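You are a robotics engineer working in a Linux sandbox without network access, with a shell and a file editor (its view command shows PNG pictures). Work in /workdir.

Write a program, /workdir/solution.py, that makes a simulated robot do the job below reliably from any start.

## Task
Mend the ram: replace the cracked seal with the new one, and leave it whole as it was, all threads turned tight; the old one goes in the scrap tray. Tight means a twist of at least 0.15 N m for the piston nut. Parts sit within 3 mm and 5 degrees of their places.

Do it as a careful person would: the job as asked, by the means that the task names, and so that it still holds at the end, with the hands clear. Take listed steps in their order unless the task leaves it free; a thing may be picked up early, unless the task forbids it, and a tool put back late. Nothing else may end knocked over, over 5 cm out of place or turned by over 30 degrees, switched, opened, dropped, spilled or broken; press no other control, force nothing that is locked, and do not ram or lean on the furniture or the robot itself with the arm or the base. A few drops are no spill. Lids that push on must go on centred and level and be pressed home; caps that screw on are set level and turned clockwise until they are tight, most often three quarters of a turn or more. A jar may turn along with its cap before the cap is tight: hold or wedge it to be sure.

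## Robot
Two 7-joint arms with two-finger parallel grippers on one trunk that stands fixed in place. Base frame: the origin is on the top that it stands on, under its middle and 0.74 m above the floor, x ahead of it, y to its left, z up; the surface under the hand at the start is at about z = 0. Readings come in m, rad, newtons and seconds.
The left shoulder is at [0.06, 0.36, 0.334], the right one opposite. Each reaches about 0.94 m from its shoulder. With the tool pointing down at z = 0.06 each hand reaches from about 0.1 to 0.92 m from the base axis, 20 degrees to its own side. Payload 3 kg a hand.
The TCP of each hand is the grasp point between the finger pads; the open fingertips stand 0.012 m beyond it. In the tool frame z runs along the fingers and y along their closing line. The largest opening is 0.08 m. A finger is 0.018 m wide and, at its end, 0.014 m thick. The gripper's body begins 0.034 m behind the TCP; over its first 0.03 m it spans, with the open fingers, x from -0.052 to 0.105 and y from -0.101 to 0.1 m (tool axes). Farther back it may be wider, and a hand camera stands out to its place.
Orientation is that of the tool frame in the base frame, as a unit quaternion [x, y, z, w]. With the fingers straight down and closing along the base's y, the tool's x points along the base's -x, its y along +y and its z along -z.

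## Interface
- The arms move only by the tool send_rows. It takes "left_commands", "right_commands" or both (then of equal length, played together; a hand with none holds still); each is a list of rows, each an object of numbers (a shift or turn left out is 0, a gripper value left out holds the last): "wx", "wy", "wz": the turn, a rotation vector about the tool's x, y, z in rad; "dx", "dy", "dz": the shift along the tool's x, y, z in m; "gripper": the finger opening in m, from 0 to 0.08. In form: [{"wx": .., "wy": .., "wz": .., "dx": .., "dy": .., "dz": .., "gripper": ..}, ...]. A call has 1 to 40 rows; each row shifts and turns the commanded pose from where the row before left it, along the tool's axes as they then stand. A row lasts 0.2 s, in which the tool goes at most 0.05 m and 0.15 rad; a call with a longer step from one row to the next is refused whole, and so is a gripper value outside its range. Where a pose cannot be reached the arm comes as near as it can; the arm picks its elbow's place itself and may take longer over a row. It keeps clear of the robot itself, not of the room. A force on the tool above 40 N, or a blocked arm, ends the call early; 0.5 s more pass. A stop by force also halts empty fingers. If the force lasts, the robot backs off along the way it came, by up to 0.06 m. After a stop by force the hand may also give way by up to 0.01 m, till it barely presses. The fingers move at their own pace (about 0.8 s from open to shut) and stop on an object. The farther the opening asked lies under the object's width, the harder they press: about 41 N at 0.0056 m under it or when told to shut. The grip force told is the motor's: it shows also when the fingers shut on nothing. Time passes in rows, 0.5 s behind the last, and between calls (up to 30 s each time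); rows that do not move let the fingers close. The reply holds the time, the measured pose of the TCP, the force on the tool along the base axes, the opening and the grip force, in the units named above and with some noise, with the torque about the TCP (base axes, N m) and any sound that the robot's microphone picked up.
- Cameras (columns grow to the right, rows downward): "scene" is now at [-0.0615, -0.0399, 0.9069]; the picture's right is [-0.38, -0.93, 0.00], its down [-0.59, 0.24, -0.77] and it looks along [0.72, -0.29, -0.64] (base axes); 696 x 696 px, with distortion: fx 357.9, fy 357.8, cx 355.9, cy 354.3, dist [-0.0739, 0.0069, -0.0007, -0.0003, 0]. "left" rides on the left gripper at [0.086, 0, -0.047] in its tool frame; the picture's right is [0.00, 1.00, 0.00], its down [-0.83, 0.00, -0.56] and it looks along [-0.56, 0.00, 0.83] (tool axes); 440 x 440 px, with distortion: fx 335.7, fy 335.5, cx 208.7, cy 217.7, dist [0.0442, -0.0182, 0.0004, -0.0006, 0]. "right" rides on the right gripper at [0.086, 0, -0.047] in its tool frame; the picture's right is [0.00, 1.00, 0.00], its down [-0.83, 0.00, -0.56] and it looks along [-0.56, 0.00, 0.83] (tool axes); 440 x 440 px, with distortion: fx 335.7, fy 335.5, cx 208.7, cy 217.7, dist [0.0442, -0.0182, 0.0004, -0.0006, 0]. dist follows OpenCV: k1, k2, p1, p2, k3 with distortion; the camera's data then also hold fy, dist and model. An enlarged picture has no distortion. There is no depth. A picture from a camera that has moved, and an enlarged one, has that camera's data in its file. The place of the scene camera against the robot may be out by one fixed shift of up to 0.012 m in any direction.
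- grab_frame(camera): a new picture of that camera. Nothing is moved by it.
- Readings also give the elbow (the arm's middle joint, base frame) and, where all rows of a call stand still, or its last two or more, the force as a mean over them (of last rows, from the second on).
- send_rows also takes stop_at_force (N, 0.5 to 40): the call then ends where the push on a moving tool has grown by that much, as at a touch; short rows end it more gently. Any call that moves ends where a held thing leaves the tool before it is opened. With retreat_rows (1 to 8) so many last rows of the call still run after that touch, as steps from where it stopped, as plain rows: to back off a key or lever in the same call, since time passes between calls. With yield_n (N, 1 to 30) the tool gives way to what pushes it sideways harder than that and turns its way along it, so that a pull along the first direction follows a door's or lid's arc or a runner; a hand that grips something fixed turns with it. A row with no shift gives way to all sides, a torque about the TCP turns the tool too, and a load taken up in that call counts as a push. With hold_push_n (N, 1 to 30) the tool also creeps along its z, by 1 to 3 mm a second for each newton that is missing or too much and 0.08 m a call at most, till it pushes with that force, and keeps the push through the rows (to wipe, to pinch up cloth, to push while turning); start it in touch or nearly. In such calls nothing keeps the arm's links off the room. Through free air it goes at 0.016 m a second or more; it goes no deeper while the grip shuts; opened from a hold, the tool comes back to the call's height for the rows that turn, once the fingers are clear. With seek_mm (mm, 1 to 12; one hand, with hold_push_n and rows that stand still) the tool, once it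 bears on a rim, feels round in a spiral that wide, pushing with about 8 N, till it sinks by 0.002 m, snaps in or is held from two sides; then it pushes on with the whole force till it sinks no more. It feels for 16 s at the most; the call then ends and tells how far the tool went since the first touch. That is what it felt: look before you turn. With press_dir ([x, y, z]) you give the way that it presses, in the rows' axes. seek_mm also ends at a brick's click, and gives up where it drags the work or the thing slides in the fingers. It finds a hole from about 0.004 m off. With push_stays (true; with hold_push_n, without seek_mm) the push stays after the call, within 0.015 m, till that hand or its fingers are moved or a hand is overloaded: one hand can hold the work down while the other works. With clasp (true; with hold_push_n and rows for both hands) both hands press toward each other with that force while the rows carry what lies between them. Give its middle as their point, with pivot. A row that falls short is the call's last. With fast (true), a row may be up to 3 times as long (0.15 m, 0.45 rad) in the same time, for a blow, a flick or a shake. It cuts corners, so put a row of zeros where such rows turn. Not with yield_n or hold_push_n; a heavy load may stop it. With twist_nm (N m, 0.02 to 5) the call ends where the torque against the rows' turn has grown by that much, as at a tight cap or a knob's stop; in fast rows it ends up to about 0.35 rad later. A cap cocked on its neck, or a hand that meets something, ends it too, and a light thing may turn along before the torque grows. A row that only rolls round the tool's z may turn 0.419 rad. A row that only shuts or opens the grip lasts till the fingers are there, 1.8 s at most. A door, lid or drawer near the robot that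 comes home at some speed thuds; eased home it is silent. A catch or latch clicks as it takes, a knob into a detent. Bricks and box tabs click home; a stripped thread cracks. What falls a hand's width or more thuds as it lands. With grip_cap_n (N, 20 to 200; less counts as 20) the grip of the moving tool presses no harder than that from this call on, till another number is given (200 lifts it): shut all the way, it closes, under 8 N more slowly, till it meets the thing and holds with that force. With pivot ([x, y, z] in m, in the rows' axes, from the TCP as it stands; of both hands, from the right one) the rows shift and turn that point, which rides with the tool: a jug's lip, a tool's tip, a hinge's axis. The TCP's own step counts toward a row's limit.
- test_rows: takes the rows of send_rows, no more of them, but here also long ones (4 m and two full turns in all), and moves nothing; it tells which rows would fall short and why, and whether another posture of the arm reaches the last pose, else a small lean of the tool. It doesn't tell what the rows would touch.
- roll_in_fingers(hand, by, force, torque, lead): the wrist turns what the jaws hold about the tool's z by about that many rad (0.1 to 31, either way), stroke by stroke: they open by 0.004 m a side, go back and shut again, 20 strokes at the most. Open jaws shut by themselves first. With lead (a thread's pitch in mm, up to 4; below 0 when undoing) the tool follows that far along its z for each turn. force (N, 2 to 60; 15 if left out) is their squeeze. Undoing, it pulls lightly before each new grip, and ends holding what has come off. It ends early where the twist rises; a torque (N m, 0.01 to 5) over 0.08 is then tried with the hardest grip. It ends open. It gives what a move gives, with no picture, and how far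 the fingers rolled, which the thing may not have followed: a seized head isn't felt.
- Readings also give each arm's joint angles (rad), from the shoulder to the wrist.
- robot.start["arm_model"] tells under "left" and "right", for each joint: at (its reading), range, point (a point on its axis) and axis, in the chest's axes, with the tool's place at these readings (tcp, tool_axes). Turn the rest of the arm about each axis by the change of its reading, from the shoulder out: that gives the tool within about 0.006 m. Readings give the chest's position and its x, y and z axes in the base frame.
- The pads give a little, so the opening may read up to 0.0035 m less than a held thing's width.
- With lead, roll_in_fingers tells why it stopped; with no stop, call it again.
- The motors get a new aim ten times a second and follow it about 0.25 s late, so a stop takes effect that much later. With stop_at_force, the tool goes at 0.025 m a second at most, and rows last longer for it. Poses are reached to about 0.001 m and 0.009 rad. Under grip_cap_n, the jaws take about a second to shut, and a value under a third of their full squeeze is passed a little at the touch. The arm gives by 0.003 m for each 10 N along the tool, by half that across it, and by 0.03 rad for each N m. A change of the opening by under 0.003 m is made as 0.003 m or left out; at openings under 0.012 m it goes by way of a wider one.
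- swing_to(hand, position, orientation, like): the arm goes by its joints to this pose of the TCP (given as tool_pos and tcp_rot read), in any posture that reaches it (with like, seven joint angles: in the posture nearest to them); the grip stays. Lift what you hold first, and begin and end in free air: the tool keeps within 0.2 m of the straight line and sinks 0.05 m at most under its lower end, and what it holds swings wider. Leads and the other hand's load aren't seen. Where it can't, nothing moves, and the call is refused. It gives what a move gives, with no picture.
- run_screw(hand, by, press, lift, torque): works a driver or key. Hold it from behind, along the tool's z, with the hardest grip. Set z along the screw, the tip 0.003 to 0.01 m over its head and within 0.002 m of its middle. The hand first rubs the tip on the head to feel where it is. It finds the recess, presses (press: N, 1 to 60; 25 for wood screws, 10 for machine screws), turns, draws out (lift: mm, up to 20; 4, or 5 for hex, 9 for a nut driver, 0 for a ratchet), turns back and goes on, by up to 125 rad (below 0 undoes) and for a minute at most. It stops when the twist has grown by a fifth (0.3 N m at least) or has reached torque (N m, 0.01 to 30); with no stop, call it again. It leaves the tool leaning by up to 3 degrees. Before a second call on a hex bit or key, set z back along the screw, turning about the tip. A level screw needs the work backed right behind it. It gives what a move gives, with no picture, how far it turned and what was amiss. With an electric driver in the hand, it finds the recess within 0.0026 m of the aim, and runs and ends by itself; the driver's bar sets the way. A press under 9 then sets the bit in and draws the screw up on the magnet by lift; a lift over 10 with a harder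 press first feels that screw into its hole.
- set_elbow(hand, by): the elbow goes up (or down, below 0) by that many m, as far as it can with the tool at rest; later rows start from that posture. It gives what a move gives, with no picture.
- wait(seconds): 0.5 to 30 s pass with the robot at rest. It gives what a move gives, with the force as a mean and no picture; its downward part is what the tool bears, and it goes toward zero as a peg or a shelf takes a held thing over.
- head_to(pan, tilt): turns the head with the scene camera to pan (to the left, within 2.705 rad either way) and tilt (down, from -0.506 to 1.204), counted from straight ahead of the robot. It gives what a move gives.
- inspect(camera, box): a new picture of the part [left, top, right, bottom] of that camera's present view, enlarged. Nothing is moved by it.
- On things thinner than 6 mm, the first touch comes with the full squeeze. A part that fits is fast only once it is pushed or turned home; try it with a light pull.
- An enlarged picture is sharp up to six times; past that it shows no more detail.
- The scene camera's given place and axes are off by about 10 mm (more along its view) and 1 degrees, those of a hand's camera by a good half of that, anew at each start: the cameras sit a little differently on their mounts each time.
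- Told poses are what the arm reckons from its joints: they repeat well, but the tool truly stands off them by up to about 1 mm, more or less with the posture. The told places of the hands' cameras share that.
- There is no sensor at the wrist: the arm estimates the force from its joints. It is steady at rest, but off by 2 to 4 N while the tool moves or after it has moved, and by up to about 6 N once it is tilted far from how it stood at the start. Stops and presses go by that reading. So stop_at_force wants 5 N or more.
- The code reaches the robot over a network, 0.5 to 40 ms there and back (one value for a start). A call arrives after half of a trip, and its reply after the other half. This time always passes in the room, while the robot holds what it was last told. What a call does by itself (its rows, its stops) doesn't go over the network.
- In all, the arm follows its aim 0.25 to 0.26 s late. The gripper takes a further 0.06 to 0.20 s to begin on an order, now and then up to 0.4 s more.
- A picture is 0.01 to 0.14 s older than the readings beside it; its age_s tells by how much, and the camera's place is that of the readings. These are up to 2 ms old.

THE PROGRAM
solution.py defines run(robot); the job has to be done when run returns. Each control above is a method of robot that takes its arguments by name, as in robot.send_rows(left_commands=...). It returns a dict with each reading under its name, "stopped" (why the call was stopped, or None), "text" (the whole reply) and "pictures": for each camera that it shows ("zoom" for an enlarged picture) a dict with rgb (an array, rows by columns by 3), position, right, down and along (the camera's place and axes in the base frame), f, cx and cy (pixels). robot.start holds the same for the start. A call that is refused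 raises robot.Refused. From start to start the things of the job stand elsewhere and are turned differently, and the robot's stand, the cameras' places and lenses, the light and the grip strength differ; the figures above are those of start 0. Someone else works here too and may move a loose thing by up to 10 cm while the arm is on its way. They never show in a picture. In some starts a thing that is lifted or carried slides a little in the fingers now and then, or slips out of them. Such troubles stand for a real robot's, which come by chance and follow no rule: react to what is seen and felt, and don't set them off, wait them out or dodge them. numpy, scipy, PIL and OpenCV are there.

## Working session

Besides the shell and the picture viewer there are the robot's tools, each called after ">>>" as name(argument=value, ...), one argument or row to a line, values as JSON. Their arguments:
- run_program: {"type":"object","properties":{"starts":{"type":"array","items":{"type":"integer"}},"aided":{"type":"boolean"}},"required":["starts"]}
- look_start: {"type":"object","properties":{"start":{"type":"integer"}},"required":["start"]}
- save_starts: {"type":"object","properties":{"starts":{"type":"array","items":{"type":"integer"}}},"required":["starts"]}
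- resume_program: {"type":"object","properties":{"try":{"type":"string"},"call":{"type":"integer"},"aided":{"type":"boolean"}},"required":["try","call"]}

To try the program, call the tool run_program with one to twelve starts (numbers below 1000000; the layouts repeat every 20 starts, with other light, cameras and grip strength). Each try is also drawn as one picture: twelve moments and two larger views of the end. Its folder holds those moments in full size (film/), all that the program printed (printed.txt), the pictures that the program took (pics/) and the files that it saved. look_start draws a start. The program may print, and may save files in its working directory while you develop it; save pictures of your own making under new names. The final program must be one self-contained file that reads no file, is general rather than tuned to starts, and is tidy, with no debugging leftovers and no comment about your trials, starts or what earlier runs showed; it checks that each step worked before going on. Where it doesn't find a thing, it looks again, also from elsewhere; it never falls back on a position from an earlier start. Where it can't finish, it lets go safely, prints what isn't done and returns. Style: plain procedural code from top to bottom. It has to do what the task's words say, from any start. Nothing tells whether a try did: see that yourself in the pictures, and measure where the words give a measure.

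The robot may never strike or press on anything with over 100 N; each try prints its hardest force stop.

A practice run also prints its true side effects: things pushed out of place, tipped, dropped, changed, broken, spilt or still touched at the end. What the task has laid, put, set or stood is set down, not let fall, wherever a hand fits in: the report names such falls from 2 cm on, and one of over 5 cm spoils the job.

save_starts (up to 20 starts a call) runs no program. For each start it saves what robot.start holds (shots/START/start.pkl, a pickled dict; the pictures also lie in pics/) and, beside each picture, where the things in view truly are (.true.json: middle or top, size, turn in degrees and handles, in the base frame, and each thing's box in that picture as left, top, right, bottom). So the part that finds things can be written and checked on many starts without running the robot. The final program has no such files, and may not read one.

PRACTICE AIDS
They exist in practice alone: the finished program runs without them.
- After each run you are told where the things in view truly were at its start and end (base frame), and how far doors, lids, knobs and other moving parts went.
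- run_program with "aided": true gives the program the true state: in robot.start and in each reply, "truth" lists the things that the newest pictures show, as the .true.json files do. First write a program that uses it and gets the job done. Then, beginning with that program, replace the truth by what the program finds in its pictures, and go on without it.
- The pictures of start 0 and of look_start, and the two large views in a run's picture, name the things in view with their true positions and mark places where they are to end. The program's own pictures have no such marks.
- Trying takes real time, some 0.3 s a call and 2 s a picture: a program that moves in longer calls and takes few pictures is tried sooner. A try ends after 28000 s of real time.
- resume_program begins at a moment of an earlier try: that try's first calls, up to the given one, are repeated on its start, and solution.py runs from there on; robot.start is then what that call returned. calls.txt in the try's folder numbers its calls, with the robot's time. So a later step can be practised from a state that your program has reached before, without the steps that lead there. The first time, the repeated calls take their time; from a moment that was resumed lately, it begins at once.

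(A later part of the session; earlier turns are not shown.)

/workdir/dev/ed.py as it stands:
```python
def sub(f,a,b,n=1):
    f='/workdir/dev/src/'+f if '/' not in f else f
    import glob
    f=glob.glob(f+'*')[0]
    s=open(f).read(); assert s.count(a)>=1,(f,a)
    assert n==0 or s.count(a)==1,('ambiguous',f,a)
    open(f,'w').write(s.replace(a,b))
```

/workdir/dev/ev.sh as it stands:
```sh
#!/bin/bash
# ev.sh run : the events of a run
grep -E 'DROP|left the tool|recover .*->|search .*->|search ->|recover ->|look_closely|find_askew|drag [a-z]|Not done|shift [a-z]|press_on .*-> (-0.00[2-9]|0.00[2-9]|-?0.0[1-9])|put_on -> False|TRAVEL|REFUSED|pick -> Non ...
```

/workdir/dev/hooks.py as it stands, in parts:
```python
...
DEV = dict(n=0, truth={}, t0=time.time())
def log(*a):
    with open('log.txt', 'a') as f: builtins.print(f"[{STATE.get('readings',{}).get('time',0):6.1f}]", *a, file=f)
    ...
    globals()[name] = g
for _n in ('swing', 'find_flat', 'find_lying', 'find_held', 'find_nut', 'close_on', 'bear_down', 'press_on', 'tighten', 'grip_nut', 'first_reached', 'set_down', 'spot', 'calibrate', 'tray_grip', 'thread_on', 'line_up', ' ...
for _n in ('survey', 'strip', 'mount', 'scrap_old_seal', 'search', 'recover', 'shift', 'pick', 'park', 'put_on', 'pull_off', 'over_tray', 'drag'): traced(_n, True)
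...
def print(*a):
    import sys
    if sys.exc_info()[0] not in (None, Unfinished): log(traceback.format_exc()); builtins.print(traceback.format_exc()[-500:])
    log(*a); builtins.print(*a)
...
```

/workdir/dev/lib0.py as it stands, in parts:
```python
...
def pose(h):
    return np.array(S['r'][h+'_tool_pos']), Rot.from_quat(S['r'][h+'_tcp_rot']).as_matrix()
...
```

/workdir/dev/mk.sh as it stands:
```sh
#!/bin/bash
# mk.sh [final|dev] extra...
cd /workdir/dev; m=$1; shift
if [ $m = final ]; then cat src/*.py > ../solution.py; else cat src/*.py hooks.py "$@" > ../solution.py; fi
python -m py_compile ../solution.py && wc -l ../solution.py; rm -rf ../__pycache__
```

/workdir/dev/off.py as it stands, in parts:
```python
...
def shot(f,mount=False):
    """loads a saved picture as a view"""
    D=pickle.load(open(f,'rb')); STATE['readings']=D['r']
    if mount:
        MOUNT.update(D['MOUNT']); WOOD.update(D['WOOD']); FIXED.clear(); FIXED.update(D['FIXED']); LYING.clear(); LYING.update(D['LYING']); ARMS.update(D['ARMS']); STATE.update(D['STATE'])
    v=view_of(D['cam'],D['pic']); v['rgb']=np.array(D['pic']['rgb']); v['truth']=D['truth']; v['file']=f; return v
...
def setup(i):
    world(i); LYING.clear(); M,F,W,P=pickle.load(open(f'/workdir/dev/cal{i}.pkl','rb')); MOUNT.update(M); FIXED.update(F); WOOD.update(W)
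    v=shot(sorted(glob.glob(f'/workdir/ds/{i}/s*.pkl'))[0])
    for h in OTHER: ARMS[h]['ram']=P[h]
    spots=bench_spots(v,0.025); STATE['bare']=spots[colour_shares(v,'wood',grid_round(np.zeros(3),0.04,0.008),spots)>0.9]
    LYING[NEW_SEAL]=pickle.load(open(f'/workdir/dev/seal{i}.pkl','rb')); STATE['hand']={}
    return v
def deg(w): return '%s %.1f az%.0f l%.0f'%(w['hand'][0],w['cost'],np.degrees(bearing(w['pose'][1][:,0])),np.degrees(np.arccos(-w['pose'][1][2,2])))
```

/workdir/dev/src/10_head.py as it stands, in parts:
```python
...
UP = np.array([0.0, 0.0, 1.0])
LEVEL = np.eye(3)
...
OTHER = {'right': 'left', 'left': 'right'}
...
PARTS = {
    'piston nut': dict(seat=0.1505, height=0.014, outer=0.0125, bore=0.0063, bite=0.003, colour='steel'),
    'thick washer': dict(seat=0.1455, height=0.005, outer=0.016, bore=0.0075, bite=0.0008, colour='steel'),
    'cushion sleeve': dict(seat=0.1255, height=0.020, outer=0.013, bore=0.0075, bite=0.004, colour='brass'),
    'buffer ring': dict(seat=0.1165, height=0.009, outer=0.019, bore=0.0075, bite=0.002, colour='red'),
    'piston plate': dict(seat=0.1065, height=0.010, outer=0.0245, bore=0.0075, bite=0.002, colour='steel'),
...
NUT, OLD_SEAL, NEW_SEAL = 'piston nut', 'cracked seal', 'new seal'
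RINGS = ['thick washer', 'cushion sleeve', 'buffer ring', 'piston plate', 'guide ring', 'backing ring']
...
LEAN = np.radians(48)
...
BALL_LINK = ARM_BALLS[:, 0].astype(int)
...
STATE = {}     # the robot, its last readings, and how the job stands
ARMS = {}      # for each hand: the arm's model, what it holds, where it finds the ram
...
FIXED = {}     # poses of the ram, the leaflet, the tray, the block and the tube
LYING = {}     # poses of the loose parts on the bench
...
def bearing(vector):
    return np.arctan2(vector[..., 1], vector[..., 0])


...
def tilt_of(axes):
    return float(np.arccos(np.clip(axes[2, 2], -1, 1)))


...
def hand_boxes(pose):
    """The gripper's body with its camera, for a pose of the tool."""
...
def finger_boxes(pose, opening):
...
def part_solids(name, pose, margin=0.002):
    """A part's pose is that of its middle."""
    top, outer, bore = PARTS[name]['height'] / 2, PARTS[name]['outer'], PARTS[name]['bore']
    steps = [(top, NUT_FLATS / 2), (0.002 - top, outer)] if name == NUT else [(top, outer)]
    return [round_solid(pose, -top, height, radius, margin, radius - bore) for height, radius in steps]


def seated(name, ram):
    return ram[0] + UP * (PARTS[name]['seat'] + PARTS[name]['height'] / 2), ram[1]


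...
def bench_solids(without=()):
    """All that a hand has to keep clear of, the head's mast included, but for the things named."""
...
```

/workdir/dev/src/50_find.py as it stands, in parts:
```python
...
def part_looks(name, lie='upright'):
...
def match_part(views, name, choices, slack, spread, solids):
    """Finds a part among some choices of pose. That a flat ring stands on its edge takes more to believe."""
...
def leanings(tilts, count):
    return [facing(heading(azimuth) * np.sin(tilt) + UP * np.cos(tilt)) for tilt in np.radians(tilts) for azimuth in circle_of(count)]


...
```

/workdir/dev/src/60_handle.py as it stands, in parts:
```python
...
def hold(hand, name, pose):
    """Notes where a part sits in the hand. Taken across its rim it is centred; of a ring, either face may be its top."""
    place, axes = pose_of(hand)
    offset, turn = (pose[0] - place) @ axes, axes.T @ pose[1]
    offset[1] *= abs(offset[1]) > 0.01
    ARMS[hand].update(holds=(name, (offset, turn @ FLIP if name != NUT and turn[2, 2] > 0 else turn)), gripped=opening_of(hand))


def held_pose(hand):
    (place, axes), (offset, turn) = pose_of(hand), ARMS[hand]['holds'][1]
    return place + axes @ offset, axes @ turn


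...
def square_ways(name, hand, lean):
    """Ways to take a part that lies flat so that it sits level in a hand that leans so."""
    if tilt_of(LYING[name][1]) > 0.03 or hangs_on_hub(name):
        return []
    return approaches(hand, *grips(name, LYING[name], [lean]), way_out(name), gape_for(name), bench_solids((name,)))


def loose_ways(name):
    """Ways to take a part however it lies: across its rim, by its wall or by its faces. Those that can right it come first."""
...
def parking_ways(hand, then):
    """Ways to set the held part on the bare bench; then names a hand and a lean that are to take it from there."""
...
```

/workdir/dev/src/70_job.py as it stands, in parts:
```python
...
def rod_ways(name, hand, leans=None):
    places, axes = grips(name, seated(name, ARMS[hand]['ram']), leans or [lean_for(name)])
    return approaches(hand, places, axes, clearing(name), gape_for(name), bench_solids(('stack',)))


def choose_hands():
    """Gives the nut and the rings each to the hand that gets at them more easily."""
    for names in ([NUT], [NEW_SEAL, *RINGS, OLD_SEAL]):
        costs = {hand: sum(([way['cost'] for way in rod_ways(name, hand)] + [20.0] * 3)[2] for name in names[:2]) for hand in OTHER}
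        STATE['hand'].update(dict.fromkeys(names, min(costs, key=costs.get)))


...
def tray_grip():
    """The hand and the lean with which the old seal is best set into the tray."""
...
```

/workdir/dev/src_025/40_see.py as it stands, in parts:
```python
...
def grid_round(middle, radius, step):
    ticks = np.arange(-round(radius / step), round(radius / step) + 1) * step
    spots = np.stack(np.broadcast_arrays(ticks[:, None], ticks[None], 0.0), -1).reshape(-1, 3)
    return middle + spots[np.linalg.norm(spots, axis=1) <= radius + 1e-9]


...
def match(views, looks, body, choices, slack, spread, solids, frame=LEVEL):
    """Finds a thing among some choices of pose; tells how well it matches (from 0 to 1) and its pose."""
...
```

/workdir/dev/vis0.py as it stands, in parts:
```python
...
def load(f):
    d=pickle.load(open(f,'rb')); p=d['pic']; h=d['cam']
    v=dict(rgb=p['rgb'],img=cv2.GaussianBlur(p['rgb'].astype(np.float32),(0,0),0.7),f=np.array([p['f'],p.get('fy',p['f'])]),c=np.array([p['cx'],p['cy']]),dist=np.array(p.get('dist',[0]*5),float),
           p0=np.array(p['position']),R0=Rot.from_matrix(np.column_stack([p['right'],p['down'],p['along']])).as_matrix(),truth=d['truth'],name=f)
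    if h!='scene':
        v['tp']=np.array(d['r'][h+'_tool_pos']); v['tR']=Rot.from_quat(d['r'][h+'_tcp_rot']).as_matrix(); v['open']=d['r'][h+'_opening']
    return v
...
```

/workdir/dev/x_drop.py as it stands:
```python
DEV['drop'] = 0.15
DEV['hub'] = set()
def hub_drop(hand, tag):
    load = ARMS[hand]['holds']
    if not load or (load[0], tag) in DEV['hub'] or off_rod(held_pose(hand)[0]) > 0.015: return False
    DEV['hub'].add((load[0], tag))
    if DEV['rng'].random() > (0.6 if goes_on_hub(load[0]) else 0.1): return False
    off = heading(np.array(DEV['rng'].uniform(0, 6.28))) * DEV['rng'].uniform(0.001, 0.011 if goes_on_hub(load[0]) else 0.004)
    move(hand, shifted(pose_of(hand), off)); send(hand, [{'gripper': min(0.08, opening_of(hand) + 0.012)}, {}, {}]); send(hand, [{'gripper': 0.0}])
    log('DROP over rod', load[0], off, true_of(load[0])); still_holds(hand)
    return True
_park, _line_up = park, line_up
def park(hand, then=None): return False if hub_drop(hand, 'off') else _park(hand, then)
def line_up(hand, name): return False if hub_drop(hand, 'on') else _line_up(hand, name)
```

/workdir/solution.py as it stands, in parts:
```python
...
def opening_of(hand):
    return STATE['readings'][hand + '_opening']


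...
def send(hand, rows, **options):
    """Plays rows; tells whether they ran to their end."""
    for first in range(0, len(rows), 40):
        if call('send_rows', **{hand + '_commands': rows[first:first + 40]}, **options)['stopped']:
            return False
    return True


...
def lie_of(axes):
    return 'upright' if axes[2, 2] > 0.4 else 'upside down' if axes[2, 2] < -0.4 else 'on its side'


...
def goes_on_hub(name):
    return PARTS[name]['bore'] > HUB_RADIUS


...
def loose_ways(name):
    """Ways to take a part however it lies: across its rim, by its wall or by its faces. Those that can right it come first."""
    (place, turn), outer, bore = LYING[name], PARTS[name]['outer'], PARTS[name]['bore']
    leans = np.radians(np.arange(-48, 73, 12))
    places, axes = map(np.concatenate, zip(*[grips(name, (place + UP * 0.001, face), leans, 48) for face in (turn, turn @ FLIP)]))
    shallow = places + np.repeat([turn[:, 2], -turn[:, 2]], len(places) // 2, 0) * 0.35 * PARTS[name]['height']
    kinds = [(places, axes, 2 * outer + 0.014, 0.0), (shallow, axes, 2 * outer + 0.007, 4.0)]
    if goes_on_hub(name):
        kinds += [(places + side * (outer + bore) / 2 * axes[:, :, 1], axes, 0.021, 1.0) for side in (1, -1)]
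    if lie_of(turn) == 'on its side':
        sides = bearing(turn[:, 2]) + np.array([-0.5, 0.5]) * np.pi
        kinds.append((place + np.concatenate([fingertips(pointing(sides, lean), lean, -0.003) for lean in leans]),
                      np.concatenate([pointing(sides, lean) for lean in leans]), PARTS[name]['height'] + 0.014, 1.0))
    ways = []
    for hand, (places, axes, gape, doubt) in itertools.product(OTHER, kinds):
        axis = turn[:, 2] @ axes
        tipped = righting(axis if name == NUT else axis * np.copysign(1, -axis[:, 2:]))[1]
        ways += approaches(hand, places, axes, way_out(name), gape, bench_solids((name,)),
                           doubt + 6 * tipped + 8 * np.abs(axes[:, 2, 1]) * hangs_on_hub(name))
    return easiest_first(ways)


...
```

View /workdir/v/a.png

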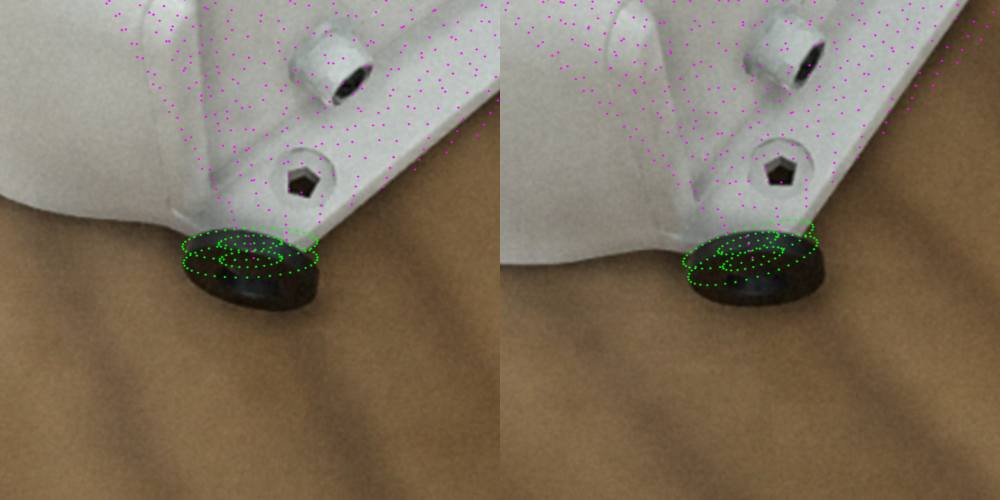

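```bash
cd /workdir && cat > dev/t42.py <<'E'
exec(open('/workdir/dev/off.py').read())
f=sorted(glob.glob('/workdir/runs/025_start3/s09[67]*.pkl')); v=shot(f[0],True); w=shot(f[1],True)
def arms():
    for h in OTHER: ARMS[h]['balls']=ARMS[h]['balls'][-len(BALL_LINK):]
arms(); n='thick washer'
sp=grid_round(np.array([0.072,-0.264,0.016]),0.008,0.001)
for tl in (55,65,75):
    ch=[(sp,a) for a in leanings((tl,),24)]
    q,p=match([v,w],part_looks(n),lambda p:part_solids(n,p),ch,0.002,(0.005,0.005,0.004,0.2,0.2,0),bench_solids((n,'mast'))); print(tl,q,p[0],np.degrees(tilt_of(p[1])),np.degrees(bearing(p[1][:,2])))
    q,p2=match_part([v,w],n,ch,0.002,(0.005,0.005,0.004,0.2,0.2),bench_solids((n,'mast'))); print('  ',q,p2[0],np.degrees(tilt_of(p2[1])),np.degrees(bearing(p2[1][:,2])))
LYING[n]=p; print([deg(x) for x in loose_ways(n)[:5]])
E
python dev/t42.py; cat > dev/t43.py <<'E'
exec(open('/workdir/dev/off.py').read())
from multiprocessing import Pool
def at(h,pose):
    STATE['readings']=dict(STATE['readings']); STATE['readings'][h+'_tool_pos']=pose[0]; STATE['readings'][h+'_tcp_rot']=Rotation.from_matrix(pose[1]).as_quat()
def one(i):
    setup(i); STATE['kept free']=[]; t=time.time(); choose_hands(); out=f"{i:2} {FIXED['ram'][0][:2]} "
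    def parkit(n,w,pose,then):
        h=w['hand']; at(h,w['pose']); STATE['readings'][h+'_joint angles']=w['before']; hold(h,n,pose); P=parking_ways(h,then)[0]; at(h,P['pose'])
        LYING[n]=(held_pose(h)[0]*(1,1,0)+UP*PARTS[n]['height']/2,LEVEL); ARMS[h]['holds']=None
        return f"{h[0]}{P['cost']:.1f}({LYING[n][0][0]:.2f},{LYING[n][0][1]:.2f}) "
    h=STATE['hand'][NEW_SEAL]; W=square_ways(NEW_SEAL,h,LEAN)
    if not (W and W[0]['cost']<5):
        w=loose_ways(NEW_SEAL)[0]; out+='N'+parkit(NEW_SEAL,w,LYING.pop(NEW_SEAL),(h,LEAN)); W=square_ways(NEW_SEAL,h,LEAN)
    STATE['kept free']+=hand_boxes(W[0]['pose'])+finger_boxes(W[0]['pose'],0.08)
    for n in [NUT,*RINGS,OLD_SEAL]:
        w=rod_ways(n,STATE['hand'][n])[0]; STATE['on rod'].remove(n); out+=parkit(n,w,seated(n,FIXED['ram']),tray_grip() if n==OLD_SEAL else None)
    return out+f'{time.time()-t:.0f}s'
with Pool(2) as Q:
    for r in Q.imap(one,[int(a) for a in sys.argv[1:]]): print(r,flush=True)
E
OMP_NUM_THREADS=1 timeout 500 python dev/t43.py 4 16 11 10 8 17 7 14
```

```text
55 0.6527777777777778 [ 0.071 -0.264  0.015] 52.02253227165565 -137.48664482696068
   0.6527777777777778 [ 0.071 -0.264  0.015] 52.02253227165565 -137.48664482696068
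65 0.6863354037267081 [ 0.072 -0.27   0.016] 65.69357034762237 -133.71179520487235
   0.6863354037267081 [ 0.072 -0.27   0.016] 65.69357034762237 -133.71179520487235
75 0.7704081632653061 [ 0.072 -0.27   0.016] 76.89832215606526 -146.87007602677284
   0.63 [ 0.07  -0.272  0.016] 75.06916730332988 -136.2231699765097
[]
 4 [ 0.276 -0.219] Nl3.6(0.17,-0.05) l2.0(0.38,-0.35) l4.7(0.12,0.05) l4.2(0.33,-0.38) l5.7(0.45,-0.43) l5.9(0.12,0.23) l6.2(0.30,0.23) l6.1(0.42,-0.30) l5.6(0.30,0.30) 19s
16 [ 0.276 -0.148] Nl2.0(0.42,-0.23) l2.3(0.40,-0.28) l3.1(0.47,-0.30) l3.0(0.47,-0.12) l3.6(0.17,-0.30) l3.7(0.57,-0.25) l3.9(0.53,-0.35) l5.2(0.60,-0.18) l9.1(0.40,0.40) 18s
11 [ 0.277 -0.148] Nl4.9(0.20,-0.33) l1.9(0.45,-0.23) l3.9(0.45,-0.12) l3.8(0.40,-0.23) l4.0(0.27,-0.45) l4.6(0.60,-0.25) l4.6(0.12,-0.25) l5.4(0.53,-0.25) l8.1(0.35,0.33) 22s
10 [ 0.29  -0.201] Nr4.0(0.17,-0.08) l2.0(0.38,-0.35) l3.2(0.12,-0.20) l3.8(0.22,-0.35) l2.9(0.15,0.05) l3.3(0.30,0.05) l3.7(0.20,0.10) l4.0(0.27,0.12) l5.7(0.27,-0.40) 16s
 8 [ 0.277 -0.22 ] l1.6(0.42,-0.20) l1.9(0.40,-0.30) l2.5(0.40,-0.35) l2.3(0.15,-0.08) l2.7(0.47,-0.33) l3.7(0.38,-0.10) l3.6(0.17,0.00) l4.2(0.45,-0.25) 7s
17 [ 0.275 -0.22 ] Nl2.2(0.40,-0.30) l2.4(0.15,-0.15) l4.4(0.55,-0.28) l4.3(0.45,-0.40) l7.2(0.38,0.23) l7.3(0.12,0.23) l7.3(0.47,0.23) l7.9(0.40,0.30) l8.7(0.27,0.33) 23s
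 7 [ 0.189 -0.15 ] Nr1.5(0.30,-0.05) l1.7(0.35,-0.15) l2.6(0.30,0.10) l2.9(0.35,0.05) l2.9(0.33,-0.20) l3.1(0.38,0.12) l3.5(0.20,0.18) l3.9(0.12,0.10) l3.9(0.47,0.10) 17s
14 [ 0.277 -0.149] Nl1.8(0.42,-0.18) l1.8(0.40,-0.28) l2.7(0.27,-0.30) l2.2(0.15,-0.00) l2.5(0.27,0.05) l3.0(0.27,-0.38) l3.3(0.20,0.03) l3.2(0.55,-0.28) l3.4(0.57,-0.12) 13s
```

```bash
cd /workdir && cat > /tmp/e.py <<'E'
exec(open('/workdir/dev/ed.py').read())
sub('50',"""'upright' if axes[2, 2] > 0.4 else""","""'upright' if axes[2, 2] > 0.15 else""")
sub('60',"""    if lie_of(turn) == 'on its side':
""","""    if abs(turn[2, 2]) < 0.4:
""")
sub('/workdir/dev/x_drop.py',"(0.6 if goes_on_hub(load[0]) else 0.1)","(0.35 if goes_on_hub(load[0]) else 0.6 if load[0] == NUT else 0.2)")
sub('/workdir/dev/x_drop.py',"DEV['drop'] = 0.15","DEV['drop'] = 0.08")
open('/workdir/dev/x_drop.py','a').write('''
_set_down = set_down
def set_down(way, floor=0.0):
    hand = way['hand']
    if floor and 'tray drop' not in DEV:
        DEV['tray drop'] = True
        if DEV['rng'].random() < 0.4:
            send(hand, [{'gripper': min(0.08, opening_of(hand) + 0.012)}, {}, {}]); send(hand, [{'gripper': 0.0}]); log('DROP over tray')
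    return _set_down(way, floor)
''')
sub('/workdir/dev/hooks.py',"'find_askew')","'find_askew', 'feel_for_nut')")
sub('/workdir/dev/ev.sh',"find_askew|","find_askew|feel_for_nut|")
E
python /tmp/e.py; rm -rf runs/0[01]*/s*.pkl runs/02[0-2]*/s*.pkl; dev/mk.sh dev x_drop.py; python -m pyflakes solution.py 2>/dev/null | head
```

```text
2192 ../solution.py
```

>>> run_program(
  starts=[2,3,4,6,8,9,11,12,13,15,17,19],
  aided=true,
)

```text
start 2: the program ran to its end; ended at 1452 s after 810 calls; force stops 0; side effects: none; picture: runs/027_start2/film.png
truly, at the start (base frame, m): guide ring middle [0.29, 0.0, 0.072], turned -90.0 degrees; new seal middle [0.294, 0.126, 0.005], turned 64.0 degrees; backing ring middle [0.29, 0.0, 0.095], turned -90.0 degrees; guide ring middle [0.29, 0.0, 0.102], turned -90.0 degrees; piston plate middle [0.29, 0.0, 0.112], turned -90.0 degrees; buffer ring middle [0.29, 0.0, 0.121], turned -90.0 degrees; cushion sleeve middle [0.29, 0.0, 0.135], turned -90.0 degrees; thick washer middle [0.29, 0.0, 0.148], turned -90.0 degrees; piston nut middle [0.29, 0.0, 0.157], turned -90.0 degrees; cracked seal middle [0.29, 0.0, 0.087], turned -90.0 degrees; ram scrap top [0.282, -0.245, 0.004], turned -78.0 degrees; leaflet middle [0.615, 0.118, 0.133], turned -88.0 degrees
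truly, at the end (base frame, m): piston body middle [0.29, -0.001, 0.083], turned -54.0 degrees; guide ring middle [0.29, -0.001, 0.072], turned -55.0 degrees; backing ring middle [0.29, -0.001, 0.079], turned -53.0 degrees; new seal middle [0.294, 0.126, 0.005], turned 64.0 degrees; backing ring middle [0.448, -0.177, 0.013], turned -20.0 degrees; guide ring middle [0.198, 0.149, 0.004], turned -72.0 degrees; piston plate middle [0.124, -0.15, 0.005], turned -31.0 degrees; buffer ring middle [0.157, 0.041, 0.005], turned -27.0 degrees; cushion sleeve middle [0.425, -0.099, 0.01], turned -134.0 degrees; thick washer middle [0.15, -0.05, 0.003], turned -120.0 degrees; piston nut middle [0.425, 0.05, 0.007], turned -89.0 degrees; cracked seal middle [0.446, -0.176, 0.005], turned 3.0 degrees; ram scrap top [0.282, -0.245, 0.004], turned -78.0 degrees; piston middle [0.21, -1.04, 0.036], turned -90.0 degrees; piston middle [0.21, -1.08, 0.036], turned -90.0 degrees; piston middle [0.25, -1.06, 0.036], turned -90.0 degrees
Not done: the cracked seal is not to be found. Not on the rod: new seal, thick washer, cushion sleeve, buffer ring, piston plate, guide ring, backing ring, piston nut. The cracked seal is not in the scrap tray.

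start 3: the program ran to its end; ended at 1462 s after 848 calls; force stops 0; side effects: none; picture: runs/027_start3/film.png
truly, at the start (base frame, m): new seal middle [0.259, 0.074, 0.013], turned 70.0 degrees; guide ring middle [0.29, -0.2, 0.102], turned -90.0 degrees; piston plate middle [0.29, -0.2, 0.112], turned -90.0 degrees; buffer ring middle [0.29, -0.2, 0.121], turned -90.0 degrees; thick washer middle [0.29, -0.2, 0.148], turned -90.0 degrees; piston nut middle [0.29, -0.2, 0.157], turned -90.0 degrees; cracked seal middle [0.29, -0.2, 0.087], turned -90.0 degrees; ram scrap top [0.274, -0.544, 0.004], turned -85.0 degrees; leaflet middle [0.546, -0.072, 0.133], turned -83.0 degrees; scrap tray middle [0.274, -0.544, 0.016], turned -85.0 degrees
truly, at the end (base frame, m): piston body middle [0.29, -0.2, 0.083], turned -91.0 degrees; guide ring middle [0.29, -0.199, 0.072], turned -91.0 degrees; backing ring middle [0.29, -0.199, 0.079], turned -91.0 degrees; new seal middle [0.29, -0.2, 0.087], turned 29.0 degrees; backing ring middle [0.29, -0.2, 0.095], turned 42.0 degrees; guide ring middle [0.29, -0.2, 0.102], turned -118.0 degrees; piston plate middle [0.29, -0.2, 0.111], turned -31.0 degrees; buffer ring middle [0.29, -0.2, 0.121], turned -113.0 degrees; cushion sleeve middle [0.29, -0.2, 0.135], turned -37.0 degrees; thick washer middle [0.29, -0.2, 0.148], turned 113.0 degrees; piston nut middle [0.29, -0.2, 0.157], turned -172.0 degrees; cracked seal middle [0.288, -0.541, 0.009], turned 118.0 degrees; ram scrap top [0.274, -0.544, 0.004], turned -85.0 degrees
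The ram is whole again, with the new seal; the cracked one lies in the scrap tray.

start 4: the program ran to its end; ended at 722 s after 395 calls; force stops 0; side effects: none; picture: runs/027_start4/film.png
truly, at the start (base frame, m): new seal middle [0.054, -0.139, 0.016], turned -122.0 degrees; guide ring middle [0.276, -0.219, 0.102], turned -45.0 degrees; piston plate middle [0.276, -0.219, 0.112], turned -45.0 degrees; buffer ring middle [0.276, -0.219, 0.121], turned -45.0 degrees; cushion sleeve middle [0.276, -0.219, 0.135], turned -45.0 degrees; thick washer middle [0.276, -0.219, 0.148], turned -45.0 degrees; piston nut middle [0.276, -0.219, 0.157], turned -45.0 degrees; cracked seal middle [0.276, -0.219, 0.087], turned -45.0 degrees; ram scrap top [0.392, -0.535, 0.004], turned -48.0 degrees; scrap tray middle [0.392, -0.535, 0.016], turned -48.0 degrees; leaflet middle [0.428, -0.026, 0.133], turned -58.0 degrees
truly, at the end (base frame, m): piston body middle [0.276, -0.219, 0.083], turned -44.0 degrees; guide ring middle [0.275, -0.22, 0.072], turned -45.0 degrees; backing ring middle [0.275, -0.22, 0.079], turned -45.0 degrees; new seal middle [0.172, -0.048, 0.005], turned -134.0 degrees; backing ring middle [0.299, 0.299, 0.003], turned -44.0 degrees; guide ring middle [0.25, 0.25, 0.004], turned 15.0 degrees; piston plate middle [0.125, 0.225, 0.005], turned -104.0 degrees; buffer ring middle [0.45, -0.426, 0.005], turned 56.0 degrees; cushion sleeve middle [0.325, -0.375, 0.01], turned -29.0 degrees; thick washer middle [0.124, 0.049, 0.003], turned -61.0 degrees; piston nut middle [0.376, -0.35, 0.007], turned 0.0 degrees; cracked seal middle [0.281, -0.222, 0.105], turned -51.0 degrees; ram scrap top [0.392, -0.535, 0.004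], turned -48.0 degrees
Not done: the hands cannot both get at the piston. Not on the rod: new seal, thick washer, cushion sleeve, buffer ring, piston plate, guide ring, backing ring, piston nut. The cracked seal is not in the scrap tray.

start 6: the program ran to its end; ended at 1713 s after 952 calls; force stops 0; side effects: ram seal on the floor; picture: runs/027_start6/film.png
truly, at the start (base frame, m): piston body middle [0.55, -0.06, 0.083], turned 0.0 degrees; guide ring middle [0.55, -0.06, 0.072], turned 0.0 degrees; new seal middle [0.609, -0.008, 0.015], turned -148.0 degrees; backing ring middle [0.55, -0.06, 0.095], turned 0.0 degrees; guide ring middle [0.55, -0.06, 0.102], turned 0.0 degrees; piston plate middle [0.55, -0.06, 0.112], turned 0.0 degrees; buffer ring middle [0.55, -0.06, 0.121], turned 0.0 degrees; cushion sleeve middle [0.55, -0.06, 0.135], turned 0.0 degrees; thick washer middle [0.55, -0.06, 0.148], turned 0.0 degrees; piston nut middle [0.55, -0.06, 0.157], turned 0.0 degrees; cracked seal middle [0.55, -0.06, 0.087], turned 0.0 degrees; ram scrap top [0.794, -0.205, 0.004], turned -20.0 degrees; leaflet middle [0.562, 0.226, 0.133], turned -18.0 degrees; seal block middle [0.389, -0.22, 0.008], turned -30.0 degrees; scrap tray middle [0.794, -0.205, 0.016], turned -20.0 degrees
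truly, at the end (base frame, m): 
Not done: the new seal is not to be found. Not on the rod: new seal, thick washer, cushion sleeve, buffer ring, piston plate, guide ring, backing ring, piston nut. The cracked seal is in the scrap tray.

start 8: the program ran to its end; ended at 1806 s after 1168 calls; force stops 1, the hardest at 51 N; side effects: none; picture: runs/027_start8/film.png
truly, at the start (base frame, m): new seal middle [0.298, -0.079, 0.005], turned 129.0 degrees; guide ring middle [0.276, -0.219, 0.102], turned -45.0 degrees; piston plate middle [0.276, -0.219, 0.112], turned -45.0 degrees; buffer ring middle [0.276, -0.219, 0.121], turned -45.0 degrees; thick washer middle [0.276, -0.219, 0.148], turned -45.0 degrees; piston nut middle [0.276, -0.219, 0.157], turned -45.0 degrees; cracked seal middle [0.276, -0.219, 0.087], turned -45.0 degrees; ram scrap top [0.56, -0.454, 0.004], turned -54.0 degrees; leaflet middle [0.48, 0.045, 0.133], turned -38.0 degrees; scrap tray middle [0.56, -0.454, 0.016], turned -54.0 degrees
truly, at the end (base frame, m): piston body middle [0.276, -0.219, 0.083], turned -46.0 degrees; guide ring middle [0.275, -0.219, 0.072], turned -46.0 degrees; backing ring middle [0.275, -0.219, 0.079], turned -46.0 degrees; new seal middle [0.276, -0.219, 0.087], turned 39.0 degrees; backing ring middle [0.276, -0.218, 0.095], turned 4.0 degrees; guide ring middle [0.276, -0.219, 0.102], turned -64.0 degrees; piston plate middle [0.275, -0.219, 0.112], turned -60.0 degrees; buffer ring middle [0.276, -0.219, 0.121], turned -58.0 degrees; cushion sleeve middle [0.276, -0.219, 0.136], turned -45.0 degrees; thick washer middle [0.276, -0.219, 0.148], turned -44.0 degrees; piston nut middle [0.348, -0.377, 0.011], turned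 -152.0 degrees; cracked seal middle [0.559, -0.456, 0.009], turned 10.0 degrees; ram scrap top [0.56, -0.454, 0.004], turned -54.0 degrees
Not done: the piston nut could not be picked up. Not on the rod: piston nut. The cracked seal is in the scrap tray.

start 9: the program ran to its end; ended at 1824 s after 1157 calls; force stops 0; side effects: none; picture: runs/027_start9/film.png
truly, at the start (base frame, m): piston body middle [0.29, -0.2, 0.083], turned -90.0 degrees; guide ring middle [0.29, -0.2, 0.072], turned -90.0 degrees; new seal middle [0.374, -0.245, 0.005], turned 160.0 degrees; backing ring middle [0.29, -0.2, 0.095], turned -90.0 degrees; guide ring middle [0.29, -0.2, 0.102], turned -90.0 degrees; piston plate middle [0.29, -0.2, 0.112], turned -90.0 degrees; buffer ring middle [0.29, -0.2, 0.121], turned -90.0 degrees; cushion sleeve middle [0.29, -0.2, 0.135], turned -90.0 degrees; thick washer middle [0.29, -0.2, 0.148], turned -90.0 degrees; piston nut middle [0.29, -0.2, 0.157], turned -90.0 degrees; cracked seal middle [0.29, -0.2, 0.087], turned -90.0 degrees; ram scrap top [0.336, -0.391, 0.004], turned -55.0 degrees; scrap tray middle [0.336, -0.391, 0.016], turned -55.0 degrees; leaflet middle [0.554, -0.237, 0.133], turned -91.0 degrees
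truly, at the end (base frame, m): piston body middle [0.29, -0.2, 0.083], turned -90.0 degrees; guide ring middle [0.29, -0.2, 0.072], turned -90.0 degrees; backing ring middle [0.29, -0.2, 0.079], turned -90.0 degrees; new seal middle [0.29, -0.2, 0.087], turned 168.0 degrees; guide ring middle [0.289, -0.2, 0.102], turned -48.0 degrees; piston plate middle [0.182, -0.307, 0.005], turned -118.0 degrees; buffer ring middle [0.383, -0.086, 0.005], turned -100.0 degrees; cushion sleeve middle [0.197, 0.049, 0.01], turned -100.0 degrees; thick washer middle [0.412, 0.025, 0.003], turned -41.0 degrees; piston nut middle [0.336, 0.045, 0.011], turned -11.0 degrees; cracked seal middle [0.349, -0.385, 0.009], turned -21.0 degrees; ram scrap top [0.336, -0.391, 0.004], turned -55.0 degrees
Not done: the piston plate could not be picked up. Not on the rod: thick washer, cushion sleeve, buffer ring, piston plate, piston nut. The cracked seal is in the scrap tray.

start 11: the program ran to its end; ended at 2280 s after 1463 calls; force stops 0; side effects: none; picture: runs/027_start11/film.png
truly, at the start (base frame, m): piston body middle [0.276, -0.148, 0.083], turned -45.0 degrees; guide ring middle [0.276, -0.148, 0.072], turned -45.0 degrees; backing ring middle [0.276, -0.148, 0.079], turned -45.0 degrees; new seal middle [0.131, -0.006, 0.015], turned 128.0 degrees; backing ring middle [0.276, -0.148, 0.095], turned -45.0 degrees; guide ring middle [0.276, -0.148, 0.102], turned -45.0 degrees; piston plate middle [0.276, -0.148, 0.112], turned -45.0 degrees; buffer ring middle [0.276, -0.148, 0.121], turned -45.0 degrees; cushion sleeve middle [0.276, -0.148, 0.135], turned -45.0 degrees; thick washer middle [0.276, -0.148, 0.148], turned -45.0 degrees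; piston nut middle [0.276, -0.148, 0.157], turned -45.0 degrees; cracked seal middle [0.276, -0.148, 0.087], turned -45.0 degrees; ram scrap top [0.434, -0.341, 0.004], turned -15.0 degrees; leaflet middle [0.433, 0.038, 0.133], turned -26.0 degrees; scrap tray middle [0.434, -0.341, 0.016], turned -15.0 degrees
truly, at the end (base frame, m): piston body middle [0.276, -0.148, 0.083], turned -45.0 degrees; guide ring middle [0.276, -0.148, 0.072], turned -44.0 degrees; new seal middle [0.276, -0.148, 0.087], turned 162.0 degrees; backing ring middle [0.276, -0.149, 0.095], turned -86.0 degrees; guide ring middle [0.276, -0.148, 0.102], turned -18.0 degrees; piston plate middle [0.276, -0.148, 0.112], turned -16.0 degrees; buffer ring middle [0.276, -0.149, 0.121], turned -145.0 degrees; cushion sleeve middle [0.275, -0.149, 0.136], turned 157.0 degrees; thick washer middle [0.276, -0.149, 0.148], turned -45.0 degrees; piston nut middle [0.451, -0.142, 0.011], turned -170.0 degrees; cracked seal middle [0.436, -0.342, 0.009], turned 12.0 degrees; ram scrap top [0.434, -0.341, 0.004], turned -15.0 degrees
Not done: the piston nut could not be picked up. Not on the rod: piston nut. The cracked seal is in the scrap tray.

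start 12: the program ran to its end; ended at 1698 s after 969 calls; force stops 0; side effects: none; picture: runs/027_start12/film.png
truly, at the start (base frame, m): piston body middle [0.55, -0.06, 0.083], turned 0.0 degrees; guide ring middle [0.55, -0.06, 0.072], turned 0.0 degrees; backing ring middle [0.55, -0.06, 0.079], turned 0.0 degrees; new seal middle [0.558, -0.199, 0.005], turned 169.0 degrees; backing ring middle [0.55, -0.06, 0.095], turned 0.0 degrees; guide ring middle [0.55, -0.06, 0.102], turned 0.0 degrees; piston plate middle [0.55, -0.06, 0.112], turned 0.0 degrees; buffer ring middle [0.55, -0.06, 0.121], turned 0.0 degrees; cushion sleeve middle [0.55, -0.06, 0.135], turned 0.0 degrees; thick washer middle [0.55, -0.06, 0.148], turned 0.0 degrees; piston nut middle [0.55, -0.06, 0.157], turned 0.0 degrees; cracked seal middle [0.55, -0.06, 0.087], turned 0.0 degrees; ram scrap top [0.878, -0.137, 0.004], turned 0.0 degrees; leaflet middle [0.424, 0.242, 0.133], turned 17.0 degrees
truly, at the end (base frame, m): piston body middle [0.55, -0.06, 0.083], turned -1.0 degrees; guide ring middle [0.55, -0.06, 0.072], turned -1.0 degrees; backing ring middle [0.55, -0.06, 0.079], turned -2.0 degrees; new seal middle [0.55, -0.06, 0.087], turned -160.0 degrees; backing ring middle [0.55, -0.06, 0.095], turned 134.0 degrees; guide ring middle [0.55, -0.06, 0.102], turned -27.0 degrees; piston plate middle [0.55, -0.06, 0.111], turned 166.0 degrees; buffer ring middle [0.55, -0.06, 0.121], turned 40.0 degrees; cushion sleeve middle [0.55, -0.061, 0.135], turned 21.0 degrees; thick washer middle [0.55, -0.06, 0.148], turned 13.0 degrees; piston nut middle [0.55, -0.06, 0.157], turned -78.0 degrees; cracked seal middle [0.858, -0.139, 0.009],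 turned 126.0 degrees; ram scrap top [0.878, -0.137, 0.004], turned 0.0 degrees
The ram is whole again, with the new seal; the cracked one lies in the scrap tray.

start 13: the program ran to its end; ended at 2065 s after 1186 calls; force stops 0; side effects: none; picture: runs/027_start13/film.png
truly, at the start (base frame, m): piston body middle [0.55, -0.06, 0.083], turned 0.0 degrees; guide ring middle [0.55, -0.06, 0.072], turned 0.0 degrees; backing ring middle [0.55, -0.06, 0.079], turned 0.0 degrees; new seal middle [0.467, -0.046, 0.014], turned -32.0 degrees; backing ring middle [0.55, -0.06, 0.095], turned 0.0 degrees; guide ring middle [0.55, -0.06, 0.102], turned 0.0 degrees; piston plate middle [0.55, -0.06, 0.112], turned 0.0 degrees; buffer ring middle [0.55, -0.06, 0.121], turned 0.0 degrees; cushion sleeve middle [0.55, -0.06, 0.135], turned 0.0 degrees; thick washer middle [0.55, -0.06, 0.148], turned 0.0 degrees; piston nut middle [0.55, -0.06, 0.157], turned 0.0 degrees; cracked seal middle [0.55, -0.06, 0.087], turned 0.0 degrees; ram scrap top [0.765, -0.039, 0.004], turned 39.0 degrees; leaflet middle [0.393, 0.273, 0.133], turned 0.0 degrees; seal block middle [0.302, 0.046, 0.008], turned 27.0 degrees
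truly, at the end (base frame, m): piston body middle [0.55, -0.06, 0.083], turned 0.0 degrees; guide ring middle [0.549, -0.061, 0.072], turned 1.0 degrees; backing ring middle [0.55, -0.06, 0.079], turned 1.0 degrees; new seal middle [0.55, -0.06, 0.087], turned -46.0 degrees; backing ring middle [0.55, -0.061, 0.095], turned -15.0 degrees; guide ring middle [0.549, -0.06, 0.102], turned 34.0 degrees; piston plate middle [0.55, -0.06, 0.111], turned -2.0 degrees; buffer ring middle [0.55, -0.061, 0.121], turned -9.0 degrees; cushion sleeve middle [0.55, -0.06, 0.135], turned -92.0 degrees; thick washer middle [0.55, -0.06, 0.148], turned -16.0 degrees; piston nut middle [0.55, -0.06, 0.157], turned 159.0 degrees; cracked seal middle [0.764, -0.039, 0.009], turned 0.0 degrees; ram scrap top [0.765, -0.039, 0.004], turned 39.0 degrees
The ram is whole again, with the new seal; the cracked one lies in the scrap tray.

start 15: the program ran to its end; ended at 784 s after 412 calls; force stops 0; side effects: none; picture: runs/027_start15/film.png
truly, at the start (base frame, m): piston body middle [0.55, -0.06, 0.083], turned 0.0 degrees; guide ring middle [0.55, -0.06, 0.072], turned 0.0 degrees; backing ring middle [0.55, -0.06, 0.079], turned 0.0 degrees; new seal middle [0.447, -0.028, 0.005], turned 3.0 degrees; backing ring middle [0.55, -0.06, 0.095], turned 0.0 degrees; guide ring middle [0.55, -0.06, 0.102], turned 0.0 degrees; piston plate middle [0.55, -0.06, 0.112], turned 0.0 degrees; buffer ring middle [0.55, -0.06, 0.121], turned 0.0 degrees; cushion sleeve middle [0.55, -0.06, 0.135], turned 0.0 degrees; thick washer middle [0.55, -0.06, 0.148], turned 0.0 degrees; piston nut middle [0.55, -0.06, 0.157], turned 0.0 degrees; cracked seal middle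 [0.55, -0.06, 0.087], turned 0.0 degrees; ram scrap top [0.823, -0.002, 0.004], turned -29.0 degrees; leaflet middle [0.475, 0.172, 0.133], turned 10.0 degrees
truly, at the end (base frame, m): piston body middle [0.55, -0.06, 0.083], turned 0.0 degrees; guide ring middle [0.55, -0.061, 0.072], turned 0.0 degrees; backing ring middle [0.55, -0.061, 0.079], turned 0.0 degrees; new seal middle [0.575, -0.199, 0.005], turned -4.0 degrees; backing ring middle [0.275, -0.051, 0.003], turned -15.0 degrees; guide ring middle [0.326, -0.225, 0.004], turned -45.0 degrees; piston plate middle [0.501, -0.3, 0.005], turned -31.0 degrees; buffer ring middle [0.326, -0.126, 0.005], turned -45.0 degrees; cushion sleeve middle [0.401, 0.002, 0.01], turned 1.0 degrees; thick washer middle [0.425, -0.25, 0.003], turned -14.0 degrees; piston nut middle [0.337, -0.03, 0.007], turned -162.0 degrees; cracked seal middle [0.677, -0.154, 0.005], turned -72.0 degrees; ram scrap top [0.823, -0.002, 0.004], turned -29.0 degrees
Not done: the left arm finds no way to its side. Not on the rod: new seal, thick washer, cushion sleeve, buffer ring, piston plate, guide ring, backing ring, piston nut. The cracked seal is not in the scrap tray.

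start 17: the program ran to its end; ended at 1695 s after 1024 calls; force stops 0; side effects: none; picture: runs/027_start17/film.png
truly, at the start (base frame, m): new seal middle [0.154, -0.076, 0.013], turned -59.0 degrees; guide ring middle [0.276, -0.219, 0.102], turned -45.0 degrees; piston plate middle [0.276, -0.219, 0.112], turned -45.0 degrees; buffer ring middle [0.276, -0.219, 0.121], turned -45.0 degrees; thick washer middle [0.276, -0.219, 0.148], turned -45.0 degrees; piston nut middle [0.276, -0.219, 0.157], turned -45.0 degrees; cracked seal middle [0.276, -0.219, 0.087], turned -45.0 degrees; ram scrap top [0.355, -0.476, 0.004], turned -12.0 degrees; leaflet middle [0.425, -0.005, 0.133], turned -29.0 degrees; scrap tray middle [0.355, -0.476, 0.016], turned -12.0 degrees
truly, at the end (base frame, m): piston body middle [0.276, -0.219, 0.083], turned -44.0 degrees; guide ring middle [0.276, -0.219, 0.072], turned -44.0 degrees; backing ring middle [0.276, -0.219, 0.079], turned -44.0 degrees; new seal middle [0.276, -0.219, 0.087], turned -94.0 degrees; backing ring middle [0.277, -0.219, 0.095], turned -163.0 degrees; guide ring middle [0.276, -0.219, 0.102], turned 161.0 degrees; piston plate middle [0.276, -0.219, 0.112], turned 171.0 degrees; buffer ring middle [0.276, -0.219, 0.121], turned -93.0 degrees; cushion sleeve middle [0.276, -0.22, 0.136], turned -121.0 degrees; thick washer middle [0.276, -0.219, 0.148], turned -56.0 degrees; piston nut middle [0.336, -0.097, 0.011], turned 13.0 degrees; cracked seal middle [0.354, -0.479, 0.009], turned 109.0 degrees; ram scrap top [0.355, -0.476, 0.004], turned -12.0 degrees
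Not done: the piston nut lies where no hand gets at it. Not on the rod: piston nut. The cracked seal is in the scrap tray.

start 19: the program ran to its end; ended at 1963 s after 1134 calls; force stops 3, the hardest at 62 N; side effects: none; picture: runs/027_start19/film.png
truly, at the start (base frame, m): piston body middle [0.55, -0.06, 0.083], turned 0.0 degrees; guide ring middle [0.55, -0.06, 0.072], turned 0.0 degrees; backing ring middle [0.55, -0.06, 0.079], turned 0.0 degrees; new seal middle [0.474, 0.031, 0.005], turned 92.0 degrees; backing ring middle [0.55, -0.06, 0.095], turned 0.0 degrees; guide ring middle [0.55, -0.06, 0.102], turned 0.0 degrees; piston plate middle [0.55, -0.06, 0.112], turned 0.0 degrees; buffer ring middle [0.55, -0.06, 0.121], turned 0.0 degrees; cushion sleeve middle [0.55, -0.06, 0.135], turned 0.0 degrees; thick washer middle [0.55, -0.06, 0.148], turned 0.0 degrees; piston nut middle [0.55, -0.06, 0.157], turned 0.0 degrees; cracked seal middle [0.55, -0.06, 0.087], turned 0.0 degrees; ram scrap top [0.814, -0.135, 0.004], turned -35.0 degrees; leaflet middle [0.394, 0.204, 0.133], turned 1.0 degrees
truly, at the end (base frame, m): piston body middle [0.55, -0.06, 0.083], turned -1.0 degrees; guide ring middle [0.55, -0.06, 0.072], turned -1.0 degrees; backing ring middle [0.55, -0.06, 0.079], turned -1.0 degrees; new seal middle [0.55, -0.06, 0.087], turned 96.0 degrees; backing ring middle [0.55, -0.06, 0.095], turned 39.0 degrees; guide ring middle [0.55, -0.06, 0.102], turned 55.0 degrees; piston plate middle [0.55, -0.06, 0.111], turned -175.0 degrees; buffer ring middle [0.55, -0.06, 0.121], turned -15.0 degrees; cushion sleeve middle [0.55, -0.06, 0.135], turned 58.0 degrees; thick washer middle [0.55,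 -0.06, 0.148], turned -16.0 degrees; piston nut middle [0.55, -0.06, 0.157], turned -141.0 degrees; cracked seal middle [0.814, -0.136, 0.009], turned 11.0 degrees; ram scrap top [0.814, -0.135, 0.004], turned -35.0 degrees
The ram is whole again, with the new seal; the cracked one lies in the scrap tray.
```

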